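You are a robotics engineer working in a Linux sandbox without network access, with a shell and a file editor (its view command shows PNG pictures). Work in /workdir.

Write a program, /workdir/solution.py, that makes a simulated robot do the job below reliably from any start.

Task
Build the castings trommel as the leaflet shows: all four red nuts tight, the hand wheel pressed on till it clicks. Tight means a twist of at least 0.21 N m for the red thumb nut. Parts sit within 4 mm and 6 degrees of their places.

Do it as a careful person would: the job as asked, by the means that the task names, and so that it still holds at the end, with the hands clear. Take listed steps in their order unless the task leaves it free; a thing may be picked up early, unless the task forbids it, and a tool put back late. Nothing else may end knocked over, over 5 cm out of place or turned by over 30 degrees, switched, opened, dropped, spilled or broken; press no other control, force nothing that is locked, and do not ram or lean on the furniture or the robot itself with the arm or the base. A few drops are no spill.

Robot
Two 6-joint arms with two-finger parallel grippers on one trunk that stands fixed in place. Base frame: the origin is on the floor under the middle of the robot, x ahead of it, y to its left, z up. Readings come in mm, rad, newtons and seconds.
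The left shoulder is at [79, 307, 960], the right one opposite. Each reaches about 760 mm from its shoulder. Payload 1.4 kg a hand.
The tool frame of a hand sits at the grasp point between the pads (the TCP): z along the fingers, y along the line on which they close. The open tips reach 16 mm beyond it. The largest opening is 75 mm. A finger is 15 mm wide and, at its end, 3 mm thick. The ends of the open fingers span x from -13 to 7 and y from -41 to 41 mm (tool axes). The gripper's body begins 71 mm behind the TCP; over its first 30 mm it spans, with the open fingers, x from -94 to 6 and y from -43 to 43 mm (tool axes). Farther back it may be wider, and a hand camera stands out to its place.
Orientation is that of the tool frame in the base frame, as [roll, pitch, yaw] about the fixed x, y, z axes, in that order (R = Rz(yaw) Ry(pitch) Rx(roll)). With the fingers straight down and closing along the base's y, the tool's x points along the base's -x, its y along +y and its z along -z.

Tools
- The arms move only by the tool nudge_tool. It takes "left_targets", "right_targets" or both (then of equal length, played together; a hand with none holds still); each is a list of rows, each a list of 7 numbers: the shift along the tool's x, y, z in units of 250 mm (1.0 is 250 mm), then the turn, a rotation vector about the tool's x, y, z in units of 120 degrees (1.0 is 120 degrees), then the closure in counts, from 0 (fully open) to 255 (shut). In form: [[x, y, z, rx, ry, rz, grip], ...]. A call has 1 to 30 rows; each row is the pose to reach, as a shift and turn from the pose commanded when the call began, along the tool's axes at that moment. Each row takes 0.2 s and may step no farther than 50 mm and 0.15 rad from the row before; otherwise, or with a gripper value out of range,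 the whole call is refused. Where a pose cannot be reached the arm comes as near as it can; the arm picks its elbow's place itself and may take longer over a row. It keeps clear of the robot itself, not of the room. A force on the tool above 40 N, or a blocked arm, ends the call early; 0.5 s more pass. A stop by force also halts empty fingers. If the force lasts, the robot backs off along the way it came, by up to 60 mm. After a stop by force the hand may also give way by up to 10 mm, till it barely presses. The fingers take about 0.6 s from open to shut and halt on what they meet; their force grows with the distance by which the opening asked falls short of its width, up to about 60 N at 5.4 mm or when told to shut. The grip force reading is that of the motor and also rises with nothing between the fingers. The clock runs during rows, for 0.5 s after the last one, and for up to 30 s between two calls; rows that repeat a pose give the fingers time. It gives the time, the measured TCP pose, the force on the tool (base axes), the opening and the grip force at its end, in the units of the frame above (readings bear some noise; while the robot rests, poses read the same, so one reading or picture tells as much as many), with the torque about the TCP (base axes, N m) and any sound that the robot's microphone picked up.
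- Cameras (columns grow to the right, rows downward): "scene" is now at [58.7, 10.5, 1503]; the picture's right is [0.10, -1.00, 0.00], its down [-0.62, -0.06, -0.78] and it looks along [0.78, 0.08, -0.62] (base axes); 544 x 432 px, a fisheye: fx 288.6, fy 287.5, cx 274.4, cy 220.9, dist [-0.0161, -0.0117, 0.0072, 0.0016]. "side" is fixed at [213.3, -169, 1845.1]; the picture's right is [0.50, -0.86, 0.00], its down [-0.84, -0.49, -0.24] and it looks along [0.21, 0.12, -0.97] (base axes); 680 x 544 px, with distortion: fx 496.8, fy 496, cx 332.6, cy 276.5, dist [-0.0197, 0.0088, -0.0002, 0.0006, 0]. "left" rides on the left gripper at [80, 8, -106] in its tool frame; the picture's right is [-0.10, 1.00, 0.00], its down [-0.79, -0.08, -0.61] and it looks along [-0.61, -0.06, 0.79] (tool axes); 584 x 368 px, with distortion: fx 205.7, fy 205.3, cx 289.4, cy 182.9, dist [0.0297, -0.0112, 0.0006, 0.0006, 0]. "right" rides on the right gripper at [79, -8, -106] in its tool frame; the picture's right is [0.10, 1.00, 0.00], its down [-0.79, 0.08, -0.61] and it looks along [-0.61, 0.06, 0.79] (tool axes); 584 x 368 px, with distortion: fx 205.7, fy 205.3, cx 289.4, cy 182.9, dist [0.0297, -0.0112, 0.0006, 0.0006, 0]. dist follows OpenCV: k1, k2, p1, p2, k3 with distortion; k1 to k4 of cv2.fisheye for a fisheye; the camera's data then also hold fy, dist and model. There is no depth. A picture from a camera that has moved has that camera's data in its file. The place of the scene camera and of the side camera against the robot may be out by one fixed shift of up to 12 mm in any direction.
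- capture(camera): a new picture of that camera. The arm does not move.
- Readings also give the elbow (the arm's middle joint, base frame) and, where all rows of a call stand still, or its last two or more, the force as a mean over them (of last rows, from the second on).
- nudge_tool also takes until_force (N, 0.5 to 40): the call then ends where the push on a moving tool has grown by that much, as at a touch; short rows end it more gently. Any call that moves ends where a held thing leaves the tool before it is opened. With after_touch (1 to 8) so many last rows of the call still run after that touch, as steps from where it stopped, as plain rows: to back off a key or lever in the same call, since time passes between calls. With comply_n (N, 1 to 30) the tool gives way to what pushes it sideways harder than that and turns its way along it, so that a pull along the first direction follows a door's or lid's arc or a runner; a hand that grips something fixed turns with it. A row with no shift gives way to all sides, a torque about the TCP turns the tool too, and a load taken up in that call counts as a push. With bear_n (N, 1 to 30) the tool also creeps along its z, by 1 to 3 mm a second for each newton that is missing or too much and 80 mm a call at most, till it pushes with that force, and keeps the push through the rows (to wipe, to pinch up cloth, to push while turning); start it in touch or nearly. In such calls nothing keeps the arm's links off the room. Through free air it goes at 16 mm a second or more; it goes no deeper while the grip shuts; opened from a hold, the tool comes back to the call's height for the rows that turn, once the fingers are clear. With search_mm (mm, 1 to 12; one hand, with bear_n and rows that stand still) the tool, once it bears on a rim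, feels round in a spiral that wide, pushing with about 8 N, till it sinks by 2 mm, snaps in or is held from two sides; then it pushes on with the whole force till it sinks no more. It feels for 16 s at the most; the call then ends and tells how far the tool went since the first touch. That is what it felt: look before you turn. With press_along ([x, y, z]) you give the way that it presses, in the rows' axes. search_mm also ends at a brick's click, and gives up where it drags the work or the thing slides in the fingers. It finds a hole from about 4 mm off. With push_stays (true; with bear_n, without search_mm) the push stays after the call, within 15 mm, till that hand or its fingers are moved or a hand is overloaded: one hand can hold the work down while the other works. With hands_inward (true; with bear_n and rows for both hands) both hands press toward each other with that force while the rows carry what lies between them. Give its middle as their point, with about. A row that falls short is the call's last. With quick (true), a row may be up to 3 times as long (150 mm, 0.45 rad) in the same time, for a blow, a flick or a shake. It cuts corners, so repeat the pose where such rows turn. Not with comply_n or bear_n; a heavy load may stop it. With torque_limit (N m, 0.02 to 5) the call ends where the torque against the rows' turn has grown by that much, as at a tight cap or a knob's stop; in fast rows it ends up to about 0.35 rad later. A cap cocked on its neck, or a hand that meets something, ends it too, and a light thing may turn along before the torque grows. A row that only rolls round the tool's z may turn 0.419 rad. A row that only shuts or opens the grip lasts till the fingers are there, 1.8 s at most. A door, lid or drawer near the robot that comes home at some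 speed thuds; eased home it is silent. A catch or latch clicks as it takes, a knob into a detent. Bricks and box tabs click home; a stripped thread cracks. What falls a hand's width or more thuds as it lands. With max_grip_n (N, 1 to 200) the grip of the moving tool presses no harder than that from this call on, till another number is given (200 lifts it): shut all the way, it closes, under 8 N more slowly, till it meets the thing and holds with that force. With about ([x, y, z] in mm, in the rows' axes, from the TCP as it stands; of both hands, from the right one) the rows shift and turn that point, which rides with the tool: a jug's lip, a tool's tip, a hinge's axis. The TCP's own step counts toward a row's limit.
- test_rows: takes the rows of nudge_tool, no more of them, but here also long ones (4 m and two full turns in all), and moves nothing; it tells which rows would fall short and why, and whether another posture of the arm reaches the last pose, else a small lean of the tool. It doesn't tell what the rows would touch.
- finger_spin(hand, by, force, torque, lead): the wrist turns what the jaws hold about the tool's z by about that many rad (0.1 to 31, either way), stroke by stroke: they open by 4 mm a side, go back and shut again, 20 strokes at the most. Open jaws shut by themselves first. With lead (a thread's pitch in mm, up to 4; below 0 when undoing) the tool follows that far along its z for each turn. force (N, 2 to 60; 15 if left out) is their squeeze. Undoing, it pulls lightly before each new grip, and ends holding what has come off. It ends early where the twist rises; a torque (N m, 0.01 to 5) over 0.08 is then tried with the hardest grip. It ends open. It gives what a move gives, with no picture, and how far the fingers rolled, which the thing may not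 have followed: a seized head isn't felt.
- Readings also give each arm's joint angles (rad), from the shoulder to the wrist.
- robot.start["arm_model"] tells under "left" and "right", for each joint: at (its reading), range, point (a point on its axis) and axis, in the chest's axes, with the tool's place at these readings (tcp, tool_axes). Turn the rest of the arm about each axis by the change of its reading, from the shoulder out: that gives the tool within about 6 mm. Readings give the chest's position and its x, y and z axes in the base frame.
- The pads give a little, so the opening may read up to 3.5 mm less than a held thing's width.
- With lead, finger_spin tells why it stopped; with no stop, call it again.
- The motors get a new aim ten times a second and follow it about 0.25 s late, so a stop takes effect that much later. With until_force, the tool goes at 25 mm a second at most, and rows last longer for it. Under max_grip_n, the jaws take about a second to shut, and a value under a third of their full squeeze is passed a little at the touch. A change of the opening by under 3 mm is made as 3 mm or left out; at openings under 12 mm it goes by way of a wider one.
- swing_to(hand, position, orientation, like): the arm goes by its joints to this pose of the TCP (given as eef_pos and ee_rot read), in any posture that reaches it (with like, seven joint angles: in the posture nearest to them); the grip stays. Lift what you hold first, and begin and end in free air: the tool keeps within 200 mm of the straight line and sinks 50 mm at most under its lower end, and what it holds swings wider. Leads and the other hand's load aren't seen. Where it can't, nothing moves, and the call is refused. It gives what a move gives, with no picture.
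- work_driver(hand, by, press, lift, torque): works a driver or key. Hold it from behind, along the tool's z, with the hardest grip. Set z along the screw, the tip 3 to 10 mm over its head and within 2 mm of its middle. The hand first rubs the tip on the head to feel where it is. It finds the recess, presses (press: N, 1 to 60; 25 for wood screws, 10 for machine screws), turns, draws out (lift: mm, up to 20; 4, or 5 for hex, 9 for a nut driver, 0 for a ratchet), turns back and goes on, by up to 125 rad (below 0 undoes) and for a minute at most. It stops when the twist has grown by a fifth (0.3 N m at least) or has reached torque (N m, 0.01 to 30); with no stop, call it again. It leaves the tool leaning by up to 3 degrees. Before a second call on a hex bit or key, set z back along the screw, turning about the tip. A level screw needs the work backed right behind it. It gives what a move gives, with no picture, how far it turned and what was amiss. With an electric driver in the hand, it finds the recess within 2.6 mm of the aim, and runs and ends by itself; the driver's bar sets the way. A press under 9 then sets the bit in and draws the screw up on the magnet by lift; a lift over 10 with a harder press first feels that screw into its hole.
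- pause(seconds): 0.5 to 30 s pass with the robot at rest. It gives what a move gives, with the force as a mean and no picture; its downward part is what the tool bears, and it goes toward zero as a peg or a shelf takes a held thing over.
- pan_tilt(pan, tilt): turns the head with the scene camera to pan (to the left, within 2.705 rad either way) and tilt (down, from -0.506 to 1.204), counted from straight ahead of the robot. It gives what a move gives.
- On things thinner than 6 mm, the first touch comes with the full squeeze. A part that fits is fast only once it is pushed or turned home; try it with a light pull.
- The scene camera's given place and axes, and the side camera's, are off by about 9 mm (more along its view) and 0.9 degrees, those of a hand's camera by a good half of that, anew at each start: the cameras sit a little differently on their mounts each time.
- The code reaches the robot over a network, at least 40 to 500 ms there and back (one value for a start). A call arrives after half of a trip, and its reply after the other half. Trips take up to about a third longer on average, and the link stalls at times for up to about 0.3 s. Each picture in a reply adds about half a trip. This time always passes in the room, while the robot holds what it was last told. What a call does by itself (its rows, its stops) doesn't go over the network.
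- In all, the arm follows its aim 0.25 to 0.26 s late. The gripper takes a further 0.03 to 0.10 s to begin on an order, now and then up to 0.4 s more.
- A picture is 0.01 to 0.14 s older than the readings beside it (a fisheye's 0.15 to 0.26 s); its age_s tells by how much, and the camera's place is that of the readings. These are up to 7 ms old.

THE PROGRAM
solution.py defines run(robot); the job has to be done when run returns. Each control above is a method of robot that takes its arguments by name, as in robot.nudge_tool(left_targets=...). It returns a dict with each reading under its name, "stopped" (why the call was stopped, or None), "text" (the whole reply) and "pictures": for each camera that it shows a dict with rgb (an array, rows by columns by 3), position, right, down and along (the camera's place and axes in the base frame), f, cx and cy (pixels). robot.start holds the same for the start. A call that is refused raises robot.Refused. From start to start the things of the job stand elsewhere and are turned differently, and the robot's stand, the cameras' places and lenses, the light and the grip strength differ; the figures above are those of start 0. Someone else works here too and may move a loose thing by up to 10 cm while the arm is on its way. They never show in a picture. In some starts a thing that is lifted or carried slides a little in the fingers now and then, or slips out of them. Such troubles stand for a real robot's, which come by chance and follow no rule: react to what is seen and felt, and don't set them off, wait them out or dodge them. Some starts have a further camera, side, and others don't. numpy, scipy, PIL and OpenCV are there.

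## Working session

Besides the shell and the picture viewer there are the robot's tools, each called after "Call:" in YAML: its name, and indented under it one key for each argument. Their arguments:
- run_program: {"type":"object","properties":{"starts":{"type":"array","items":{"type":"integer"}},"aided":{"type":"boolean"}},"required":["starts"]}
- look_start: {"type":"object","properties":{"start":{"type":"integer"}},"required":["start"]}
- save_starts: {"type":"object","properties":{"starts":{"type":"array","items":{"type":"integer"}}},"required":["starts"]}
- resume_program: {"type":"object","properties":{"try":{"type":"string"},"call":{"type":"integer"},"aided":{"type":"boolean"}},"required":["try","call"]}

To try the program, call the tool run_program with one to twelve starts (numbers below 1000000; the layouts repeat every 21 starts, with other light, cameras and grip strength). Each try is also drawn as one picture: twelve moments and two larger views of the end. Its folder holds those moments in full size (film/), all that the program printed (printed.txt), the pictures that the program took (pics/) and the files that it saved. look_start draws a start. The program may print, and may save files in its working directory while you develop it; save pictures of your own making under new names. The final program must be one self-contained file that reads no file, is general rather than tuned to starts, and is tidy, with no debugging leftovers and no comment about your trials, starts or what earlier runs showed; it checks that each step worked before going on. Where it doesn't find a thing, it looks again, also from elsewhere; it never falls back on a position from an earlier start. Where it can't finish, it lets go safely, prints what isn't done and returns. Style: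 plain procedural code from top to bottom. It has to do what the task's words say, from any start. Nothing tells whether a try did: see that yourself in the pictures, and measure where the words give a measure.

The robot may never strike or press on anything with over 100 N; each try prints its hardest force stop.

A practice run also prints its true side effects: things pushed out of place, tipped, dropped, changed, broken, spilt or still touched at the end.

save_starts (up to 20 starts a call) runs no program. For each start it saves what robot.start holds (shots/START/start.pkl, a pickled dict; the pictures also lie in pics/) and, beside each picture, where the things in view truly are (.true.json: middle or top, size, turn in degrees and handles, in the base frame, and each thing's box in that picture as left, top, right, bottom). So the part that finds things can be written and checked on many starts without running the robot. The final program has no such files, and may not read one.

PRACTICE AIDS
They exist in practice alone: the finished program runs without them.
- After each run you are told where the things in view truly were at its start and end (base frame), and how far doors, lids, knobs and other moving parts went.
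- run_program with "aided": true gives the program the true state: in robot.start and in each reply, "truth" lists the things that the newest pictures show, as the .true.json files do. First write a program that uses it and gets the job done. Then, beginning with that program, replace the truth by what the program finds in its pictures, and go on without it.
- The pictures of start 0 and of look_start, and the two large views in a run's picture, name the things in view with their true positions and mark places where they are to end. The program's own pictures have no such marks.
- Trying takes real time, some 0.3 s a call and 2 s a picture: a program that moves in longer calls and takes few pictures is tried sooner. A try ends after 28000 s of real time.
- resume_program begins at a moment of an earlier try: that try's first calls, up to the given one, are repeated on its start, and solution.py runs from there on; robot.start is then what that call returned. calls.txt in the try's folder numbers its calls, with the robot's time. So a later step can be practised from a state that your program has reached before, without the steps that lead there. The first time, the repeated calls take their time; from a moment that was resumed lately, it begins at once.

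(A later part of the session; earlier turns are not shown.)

View /workdir/runs/024_start1242/film.png

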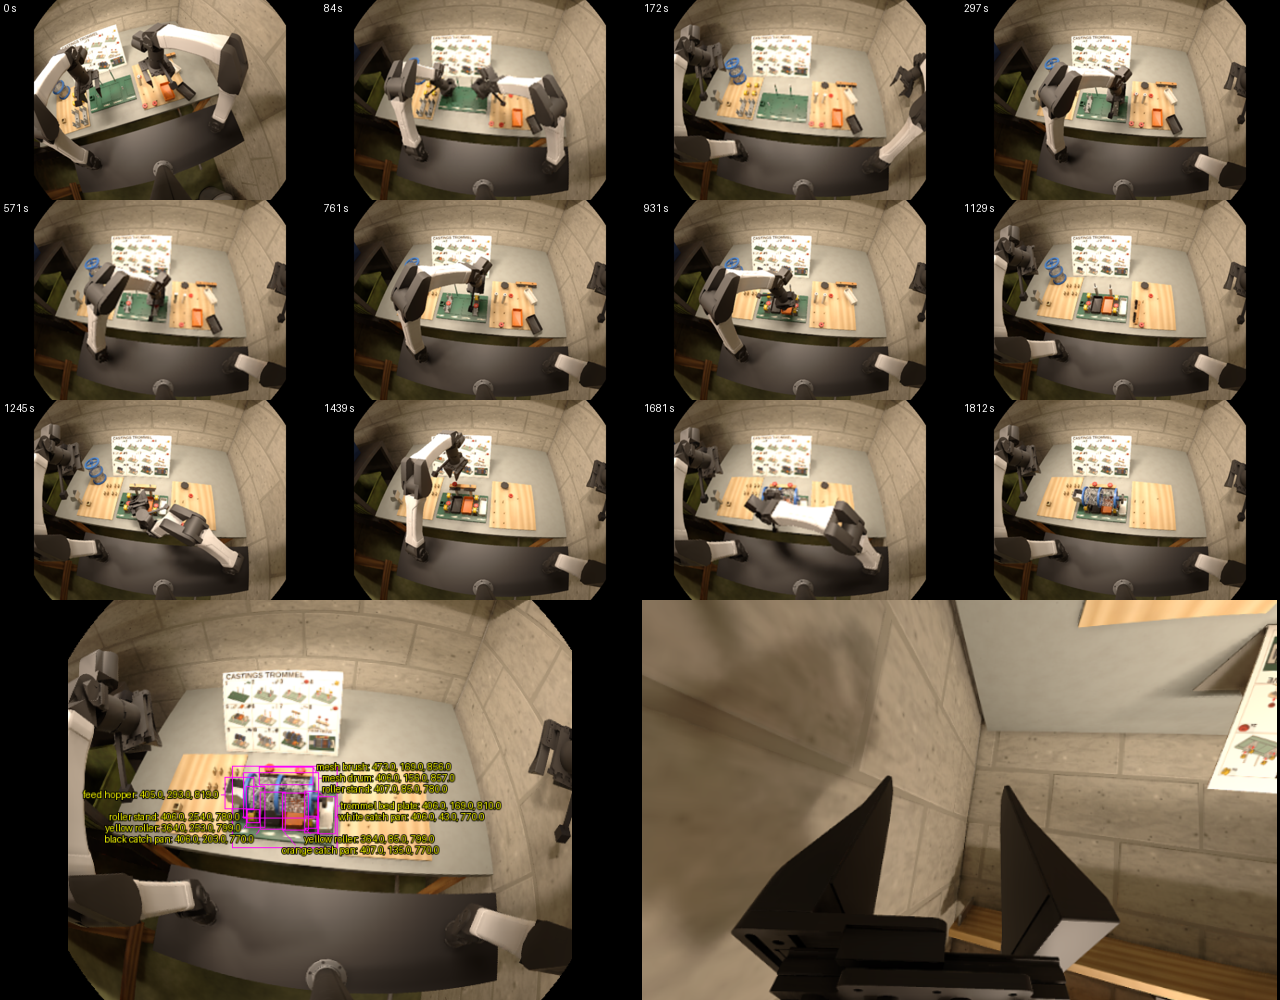

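View /workdir/tmp/v.png

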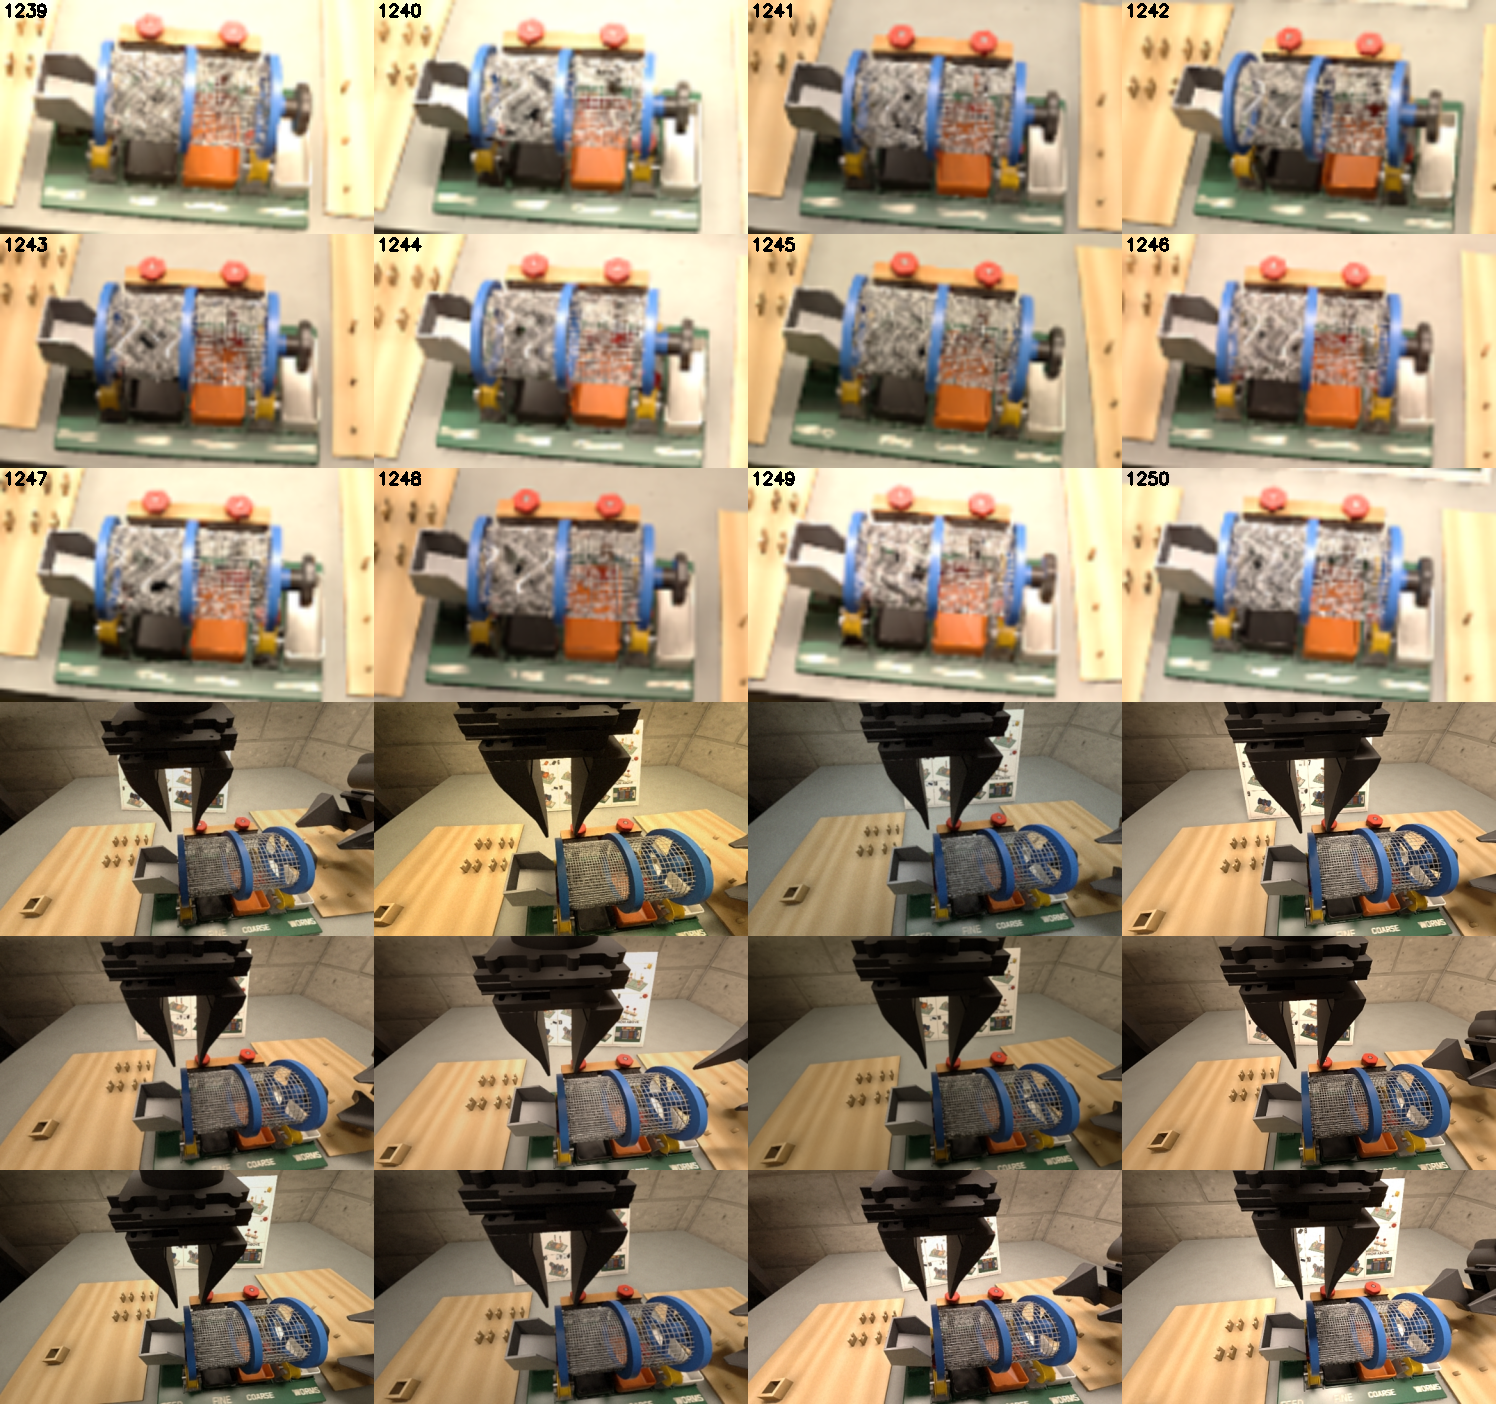

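```bash
cd /workdir; echo ----; grep -n -i "brush" solution.py | head -80; echo; ls runs/024_start1242/pics | tail -40; ls runs/024_start1248/pics | wc -l
```

```text
----
288:    brush=make_shape([piece for s in (1, -1) for piece in (
304:                   post=[rx(PI / 2)], brush=[rx(-PI / 2)], drum=[rx(PI / 2)], wheel=[rx(43 * DEG), rx(PI)],
308:LEANING = dict(nut=ry(30 * DEG), stand=ry(15 * DEG), brush=rx(-15 * DEG), black_pan=ry(20 * DEG), orange_pan=ry(20 * DEG), white_pan=ry(20 * DEG))
1323:    brush=pinches([at(x, 9, 13) @ DOWN for x in (-3, 0, 3)], 22, 6.5)
1336:             black_pan=spins(2), orange_pan=spins(2), white_pan=spins(2), brush=spins(1), hopper=spins(1))
1532:KIT = ['drum', 'orange_pan', 'black_pan', 'wheel', 'brush'] + ['roller'] * 4 + ['nut'] * 4 + ['post'] * 2 + ['white_pan', 'hopper', 'stand', 'stand']
2032:    if thing['kind'] == 'brush':
2336:         + [(mount, 'post', at(*p, 14), 126) for p in RODS] + [(mount, 'brush', at(0, 67.2, 108), 32)]

718_left.json
718_left.png
725_left.json
725_left.png
729_left.json
729_left.png
732_right.json
732_right.png
740_right.json
740_right.png
742_right.json
742_right.png
748_right.json
748_right.png
749_scene.json
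749_scene.png
752_left.json
752_left.png
759_left.json
759_left.png
761_left.json
761_left.png
766_left.json
766_left.png
769_right.json
769_right.png
775_right.json
775_right.png
778_left.json
778_left.png
780_left.json
780_left.png
787_right.json
787_right.png
801_left.json
801_left.png
803_left.json
803_left.png
806_left.json
806_left.png
324
```

```bash
cd /workdir && sed -n 286,308p solution.py; sed -n 2020,2045p solution.py; awk '{print}' runs/024_start1242/calls.txt | cut -c1-110 | awk '$0 ~ /capture|finger_spin/' | sed -n '150,260p'
```

```text
    orange_pan=make_shape(pan_pieces('orange', 30)),
    white_pan=make_shape(pan_pieces('white', 20.5)),
    brush=make_shape([piece for s in (1, -1) for piece in (
        ('beech', box(0, 78 * s, -2, 20, 0, 16), rod(5.2, -0.05, 16.05, at(45 * s, 9))),
        ('black', box(10.6 * s, 74 * s, -19.3, -2, 0.3, 11.3)))]),
    drum=make_shape(drum_pieces(), 4),
    hopper=make_shape(hopper_pieces()),
    wheel=make_shape([('black', rod(12, 0, 14.4)), ('black', rod(27.2, 14.4, 23.2)),
                      ('black', prism(circle(27.2, 28), 23.2, 25.2, top=circle(25.4, 28)))]))

FINGER = [(13.7, -4.5, 7.4, -0.6, 2.3), (-10.4, -26, 7.9, 0.1, 6), (-22.9, -35.3, 8.1, 0.6, 10.2), (-35.4, -46.1, 8.3, 1.1, 15.6)]
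FINGERS = [make_shape(finger_pieces(side, FINGER), 1.5) for side in (1, -1)]
FINGER_ROOTS = [make_shape(finger_pieces(side, [(-33, -48, 9, 0, 16), (-56, -80, 9, 0, 29)]), 500) for side in (1, -1)]
PALM = make_shape([('black', box(-94, 8, -66, 66, -101, -55))], 500)

ROUND, PANS = ('nut', 'roller', 'post', 'drum', 'wheel'), ('black_pan', 'orange_pan', 'white_pan')
ON_SIDE = [rx(PI / 2), rx(-PI / 2), ry(PI / 2), ry(-PI / 2)]
OTHER_RESTS = dict(stand=[ry(PI / 2)], roller=[rx(PI / 2), rx(25 * DEG)], nut=[ry(PI / 2), ry(50 * DEG), rx(PI)],
                   post=[rx(PI / 2)], brush=[rx(-PI / 2)], drum=[rx(PI / 2)], wheel=[rx(43 * DEG), rx(PI)],
                   hopper=[rx(76 * DEG), rx(-76 * DEG), ry(70 * DEG), ry(-79 * DEG), rx(PI)] + ON_SIDE,
                   black_pan=[ry(PI / 2)], orange_pan=[ry(PI / 2)], white_pan=[ry(PI / 2)])
# Let go like this, a thing tips upright by itself.
LEANING = dict(nut=ry(30 * DEG), stand=ry(15 * DEG), brush=rx(-15 * DEG), black_pan=ry(20 * DEG), orange_pan=ry(20 * DEG), white_pan=ry(20 * DEG))
        if not plan:
            set_aside(blocker_of(thing))
            continue
        pick_up(thing, plan)
        if plan['spot'] is None:
            return
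        set_down(thing, plan['spot'])
    raise RuntimeError('the ' + thing['kind'] + ' could not be brought within reach')


def in_place(thing, goal):
    shift, turn = misfit(thing, goal)
    if thing['kind'] == 'brush':
        # Its bristles blur the measure. The rods guide it, and the height of its nuts is checked later.
        shift, turn = shift / 2, turn / 2
    return norm(shift) < (3.3 if thing['kind'] in PANS else 4.2) and shift[2] < 2.4 and turn < 3 * DEG + 1.2 / thing['shape']['radius']


def check_place(hand, thing, goal):
    if not (sight(hand, thing) and in_place(thing, goal) or any(inspect(thing) and in_place(thing, goal) for _ in range(2))):
        raise RuntimeError('the ' + thing['kind'] + ' does not sit in its place')


def mount(thing, goal):
    """Takes the thing to its place and checks that it sits there."""
    fetch(thing, goal)
613 1447.5 s capture
619 1459.1 s capture
621 1462.1 s capture
623 1466.9 s capture
629 1479.7 s capture
632 1488.7 s capture
668 1596.2 s capture
669 1596.6 s capture
671 1602.9 s capture
678 1622.0 s capture
682 1630.2 s capture
685 1640.9 s capture
693 1671.8 s capture
695 1675.3 s capture
700 1684.7 s capture
701 1685.1 s capture
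704 1693.9 s capture
711 1714.7 s capture
713 1718.1 s capture
718 1727.5 s capture
721 1737.1 s capture
727 1750.6 s capture
730 1759.5 s capture
732 1765.6 s capture
738 1775.9 s capture
752 1797.8 s capture
754 1799.2 s capture
757 1803.3 s capture
```

```bash
cd /workdir && ls runs/024_start1242/pics/*.png | xargs -n1 basename | sort -n | sed -n '85,165p' | tr '\n' ' '; echo; ls runs/024_start1243/pics/*.png | xargs -n1 basename | sort -n | sed -n '75,165p' | tr '\n' ' '; echo;  ls runs/024_start1248/pics/*.png | xargs -n1 basename | sort -n | sed -n '55,165p' | tr '\n' ' '; cat tmp/mont.py
```

```text
394_left.png 400_left.png 402_left.png 407_left.png 408_scene.png 411_right.png 418_right.png 420_right.png 426_right.png 427_scene.png 430_left.png 436_left.png 438_left.png 443_left.png 444_scene.png 447_right.png 453_right.png 455_right.png 461_right.png 462_scene.png 465_left.png 471_left.png 473_left.png 475_right.png 481_left.png 482_scene.png 484_left.png 490_left.png 492_left.png 494_right.png 500_left.png 501_scene.png 505_right.png 511_right.png 515_right.png 518_left.png 527_scene.png 528_scene.png 529_scene.png 531_right.png 533_right.png 536_left.png 540_left.png 546_scene.png 547_scene.png 548_scene.png 550_right.png 552_right.png 554_right.png 556_right.png 558_right.png 560_right.png 562_right.png 568_right.png 570_right.png 575_right.png 577_left.png 583_right.png 584_scene.png 588_left.png 594_left.png 596_left.png 598_right.png 602_left.png 605_right.png 613_left.png 615_left.png 655_left.png 656_scene.png 659_right.png 665_right.png 667_right.png 669_left.png 675_right.png 678_left.png 715_left.png 716_scene.png 718_left.png 725_left.png 729_left.png 732_right.png 
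388_left.png 389_scene.png 392_right.png 398_right.png 400_right.png 405_right.png 406_scene.png 408_right.png 414_right.png 416_right.png 421_right.png 422_scene.png 424_right.png 430_right.png 432_right.png 437_right.png 438_scene.png 441_left.png 447_left.png 449_left.png 451_right.png 457_left.png 458_scene.png 461_right.png 468_right.png 470_right.png 472_left.png 478_right.png 479_scene.png 481_right.png 487_right.png 491_right.png 493_right.png 499_right.png 501_right.png 507_right.png 508_scene.png 510_right.png 516_right.png 518_right.png 521_left.png 528_right.png 532_left.png 568_left.png 569_scene.png 572_right.png 578_right.png 580_right.png 582_left.png 588_right.png 591_left.png 637_left.png 638_scene.png 640_left.png 647_left.png 649_left.png 653_left.png 661_left.png 662_scene.png 664_left.png 670_left.png 672_left.png 676_left.png 678_right.png 685_left.png 688_right.png 694_right.png 698_left.png 700_left.png 706_right.png 722_left.png 725_left.png 
219_left.png 288_left.png 289_scene.png 292_right.png 298_right.png 300_right.png 306_right.png 309_left.png 379_left.png 380_scene.png 382_left.png 388_left.png 390_left.png 395_left.png 396_scene.png 398_left.png 404_left.png 406_left.png 411_left.png 412_scene.png 414_left.png 420_left.png 422_left.png 427_left.png 428_scene.png 430_left.png 436_left.png 438_left.png 443_left.png 444_scene.png 447_right.png 453_right.png 455_right.png 461_right.png 462_scene.png 464_right.png 471_right.png 473_right.png 478_right.png 480_right.png 482_right.png 483_scene.png 485_right.png 491_right.png 493_right.png 499_right.png 500_scene.png 502_right.png 508_right.png 510_right.png 512_left.png 518_right.png 519_scene.png 521_right.png 527_right.png 529_right.png 531_left.png 537_right.png 538_scene.png 540_right.png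 546_right.png 548_right.png 554_right.png 555_scene.png 558_left.png 564_left.png 566_left.png 568_right.png 574_left.png 576_left.png 611_left.png 612_scene.png 615_right.png 621_right.png 623_right.png 625_left.png 631_right.png 634_left.png 683_left.png 684_scene.png 686_left.png 693_left.png 695_left.png 702_left.png 703_scene.png 705_left.png 713_scene.png 714_scene.png 715_scene.png 717_left.png 719_left.png 721_left.png 727_left.png 731_left.png 733_left.png 739_left.png 741_left.png 743_right.png 749_left.png 753_right.png 759_right.png 762_left.png 764_left.png 770_right.png 786_left.png 788_left.png 790_left.png 793_left.png # mont.py cols scale RUN_S:pic[:x0,y0,x1,y1] ... -> tmp/v.png
import sys,glob,cv2,numpy as np
cols,sc=int(sys.argv[1]),float(sys.argv[2]); ims=[]
for a in sys.argv[3:]:
    run,n,*c=a.split(':'); f=glob.glob('/workdir/runs/%s/pics/%03d_*.png'%(run.replace('_','_start'),int(n)))[0]; im=cv2.imread(f)
    if c: x0,y0,x1,y1=map(int,c[0].split(',')); im=im[y0:y1,x0:x1]
    W,H=int(584*sc),int(368*sc); k=min(W/im.shape[1],H/im.shape[0]); im=cv2.resize(im,None,fx=k,fy=k,interpolation=cv2.INTER_CUBIC)
    o=np.zeros((H,W,3),np.uint8); o[:im.shape[0],:im.shape[1]]=im[:H,:W]; cv2.putText(o,run[4:]+':'+n,(4,16),0,0.55,(0,255,255),1); ims.append(o)
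while len(ims)%cols: ims.append(0*ims[0])
cv2.imwrite('/workdir/tmp/v.png',np.vstack([np.hstack(ims[i:i+cols]) for i in range(0,len(ims),cols)]))
```

```bash
cd /workdir && python3 tmp/mont.py 3 0.9 024_1242:505 024_1242:515 024_1242:533 024_1242:568 024_1242:575 024_1242:577 024_1242:583 024_1242:598 024_1242:669 024_1243:507 024_1243:521 024_1243:582; grep -n "" runs/024_start1242/calls.txt | sed -n '462,545p' | cut -c1-150
```

```text
462:462 1079.4 s nudge_tool
463:463 1079.5 s capture
464:464 1082.2 s nudge_tool
465:465 1084.6 s nudge_tool
466:466 1086.4 s nudge_tool
467:467 1088.2 s nudge_tool
468:468 1092.6 s nudge_tool
469:469 1092.7 s capture
470:470 1097.2 s nudge_tool
471:471 1099.2 s nudge_tool
472:472 1101.0 s nudge_tool
473:473 1101.2 s capture
474:474 1106.3 s nudge_tool
475:475 1111.4 s nudge_tool
476:476 1111.5 s capture
477:477 1114.4 s nudge_tool
478:478 1116.8 s nudge_tool
479:479 1118.0 s nudge_tool
480:480 1119.9 s nudge_tool
481:481 1122.7 s nudge_tool
482:482 1123.7 s nudge_tool
483:483 1128.2 s nudge_tool
484:484 1128.4 s capture
485:485 1128.8 s capture
486:486 1129.0 s capture
487:487 1132.8 s nudge_tool
488:488 1132.9 s capture
489:489 1136.3 s nudge_tool
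490:490 1136.4 s capture
491:491 1142.1 s nudge_tool
492:492 1146.8 s nudge_tool
493:493 1146.9 s capture
494:494 1149.7 s nudge_tool
495:495 1152.3 s nudge_tool
496:496 1154.2 s nudge_tool
497:497 1154.2 s capture
498:498 1155.6 s nudge_tool
499:499 1156.7 s nudge_tool
500:500 1157.8 s nudge_tool
501:501 1162.5 s nudge_tool
502:502 1164.3 s nudge_tool
503:503 1164.4 s capture
504:504 1164.8 s capture
505:505 1165.0 s capture
506:506 1168.8 s nudge_tool
507:507 1169.0 s capture
508:508 1172.5 s nudge_tool
509:509 1172.6 s capture
510:510 1178.5 s nudge_tool
511:511 1178.6 s capture
512:512 1182.3 s nudge_tool
513:513 1182.5 s capture
514:514 1186.5 s nudge_tool
515:515 1186.6 s capture
516:516 1189.7 s nudge_tool
517:517 1189.8 s capture
518:518 1197.5 s nudge_tool
519:519 1197.7 s capture
520:520 1200.5 s nudge_tool
521:521 1203.0 s nudge_tool
522:522 1204.2 s nudge_tool
523:523 1206.0 s nudge_tool
524:524 1212.3 s nudge_tool
525:525 1212.4 s capture
526:526 1215.5 s nudge_tool
527:527 1215.6 s capture
528:528 1219.5 s nudge_tool
529:529 1226.0 s nudge_tool
530:530 1228.6 s nudge_tool
531:531 1228.7 s capture
532:532 1232.6 s nudge_tool
533:533 1232.7 s capture
534:534 1236.2 s nudge_tool
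535:535 1239.3 s nudge_tool
536:536 1240.7 s nudge_tool
537:537 1242.8 s nudge_tool
538:538 1244.6 s nudge_tool
539:539 1244.7 s capture
540:540 1245.2 s capture
541:541 1253.5 s nudge_tool
542:542 1259.8 s nudge_tool
543:543 1264.4 s nudge_tool
544:544 1264.5 s capture
545:545 1267.3 s nudge_tool
```

View /workdir/tmp/v.png

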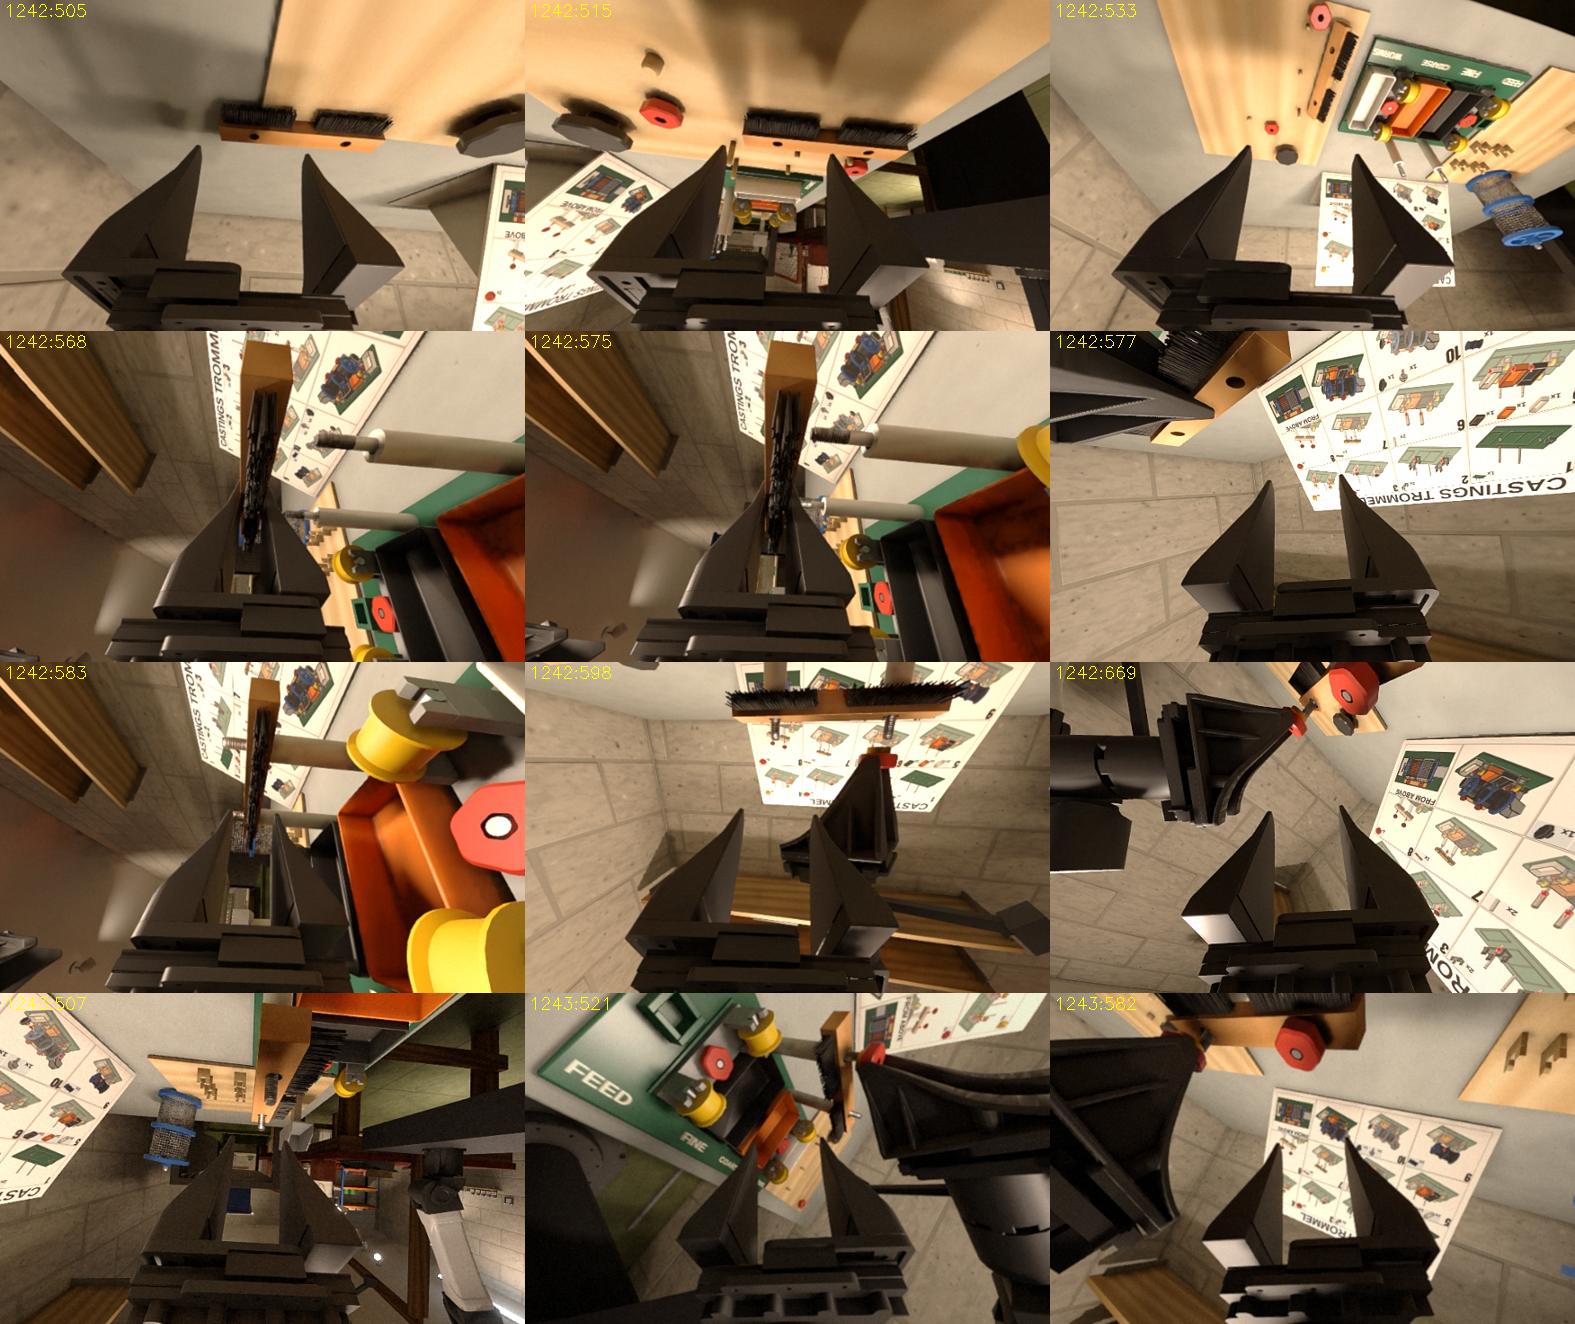

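```bash
cd /workdir && python3 tmp/mont.py 3 0.9 024_1242:568:200,0,400,130 024_1242:583:200,10,400,140 024_1242:598:210,0,500,110 024_1242:550 024_1242:556 024_1242:562 024_1242:560 024_1243:507:220,0,420,130 024_1248:568 024_1248:478 024_1248:482 024_1248:499
```

```text
(no output)
```

View /workdir/tmp/v.png

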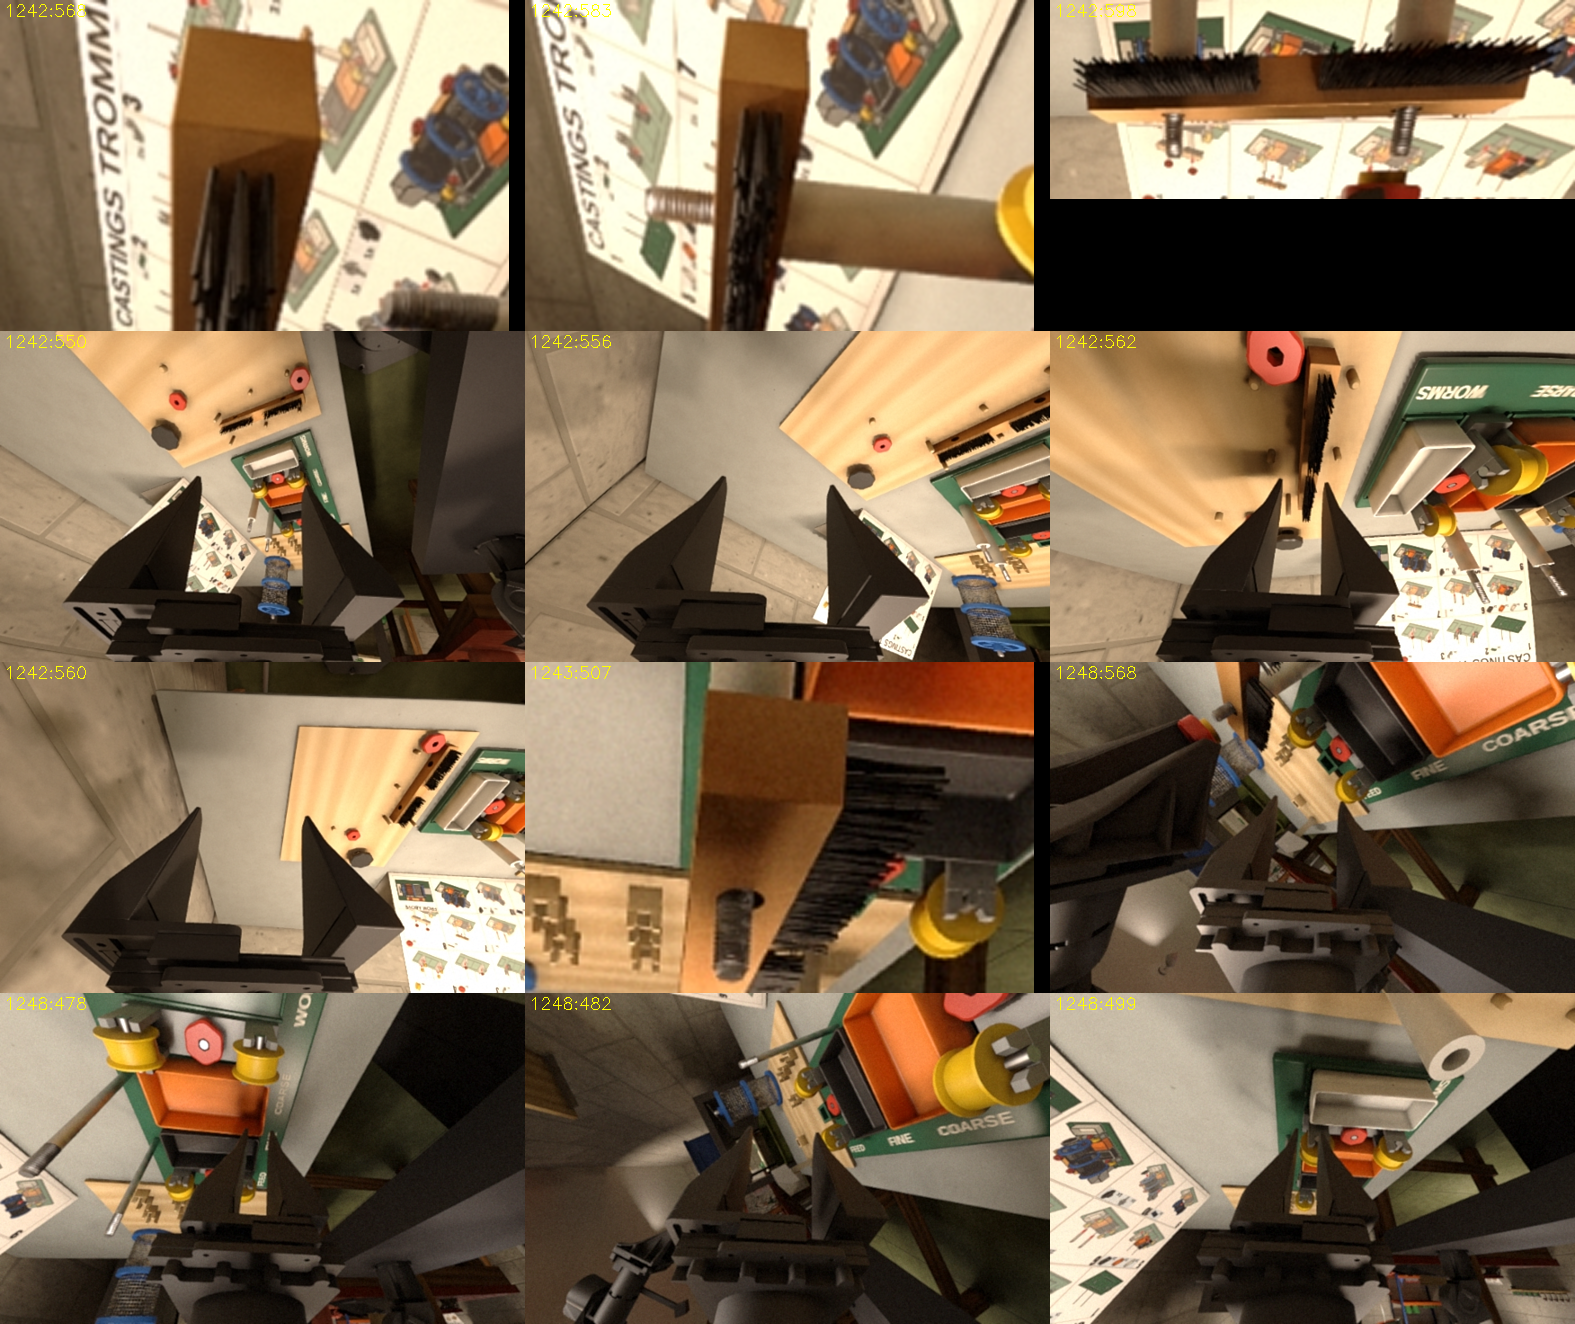

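```bash
cd /workdir && grep -n "def pan_pieces" -A10 solution.py; grep -n "def bed_pieces" -A16 solution.py; python3 tmp/mont.py 3 0.9 024_1248:473 024_1248:478:80,0,400,200 024_1248:480 024_1248:482:264,0,584,200 024_1248:512 024_1248:531 024_1248:568:264,0,584,200 024_1248:625 024_1248:702 024_1248:749 024_1248:793 024_1243:421:80,0,400,200
```

```text
249:def pan_pieces(paint, half):
250-    return [(paint, prism(rounded(half, 55, 5), 0, 32), prism(rounded(half - 1.8, 53.2, 3.2), 2, 32.05))]
251-
252-
253-def drum_pieces():
254-    return ([('blue', rod(56, z, z + 10), rod(43, z - 0.05, z + 10.05)) for z in (0, 85, 170)]
255-            + [('blue', rod(12, 170, 192)), ('steel', rod(6, 192, 204)), ('grey', rod(46, 10, 170), rod(45, 9.95, 170.05))])
256-
257-
258-def hopper_pieces():
259-    side = rx(PI / 2)
241:def bed_pieces():
242-    pieces = [('green', box(-152, 152, -91.7, 91.7, 3.6, 13.8)), socket('green', at(*SOCKET, 14))]
243-    pieces += [('black', box(-1, 1, -1, 1, 0, 3.6, at(x, y))) for x in (130, -130) for y in (70, -70)]
244-    pieces += [('green', box(x - 1.2, x + 1.2, -59.6, 59.6, 13.8, 19)) for x in (-102.4, -67.8, 0, 67.8, 102.4, 150)]
245-    pieces += [('green', box(x0, x1, y - 1.2, y + 1.2, 13.8, 19)) for y in (58.4, -58.4) for x0, x1 in ((-66.6, 66.6), (103.6, 148.8))]
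246-    return pieces + [('steel', rod(3.3, 13.8, 42.4, at(*p))) for p in STUDS] + [('steel', rod(3.8, 13.8, 140, at(*p))) for p in RODS]
247-
248-
249-def pan_pieces(paint, half):
250-    return [(paint, prism(rounded(half, 55, 5), 0, 32), prism(rounded(half - 1.8, 53.2, 3.2), 2, 32.05))]
251-
252-
253-def drum_pieces():
254-    return ([('blue', rod(56, z, z + 10), rod(43, z - 0.05, z + 10.05)) for z in (0, 85, 170)]
255-            + [('blue', rod(12, 170, 192)), ('steel', rod(6, 192, 204)), ('grey', rod(46, 10, 170), rod(45, 9.95, 170.05))])
256-
257-
```

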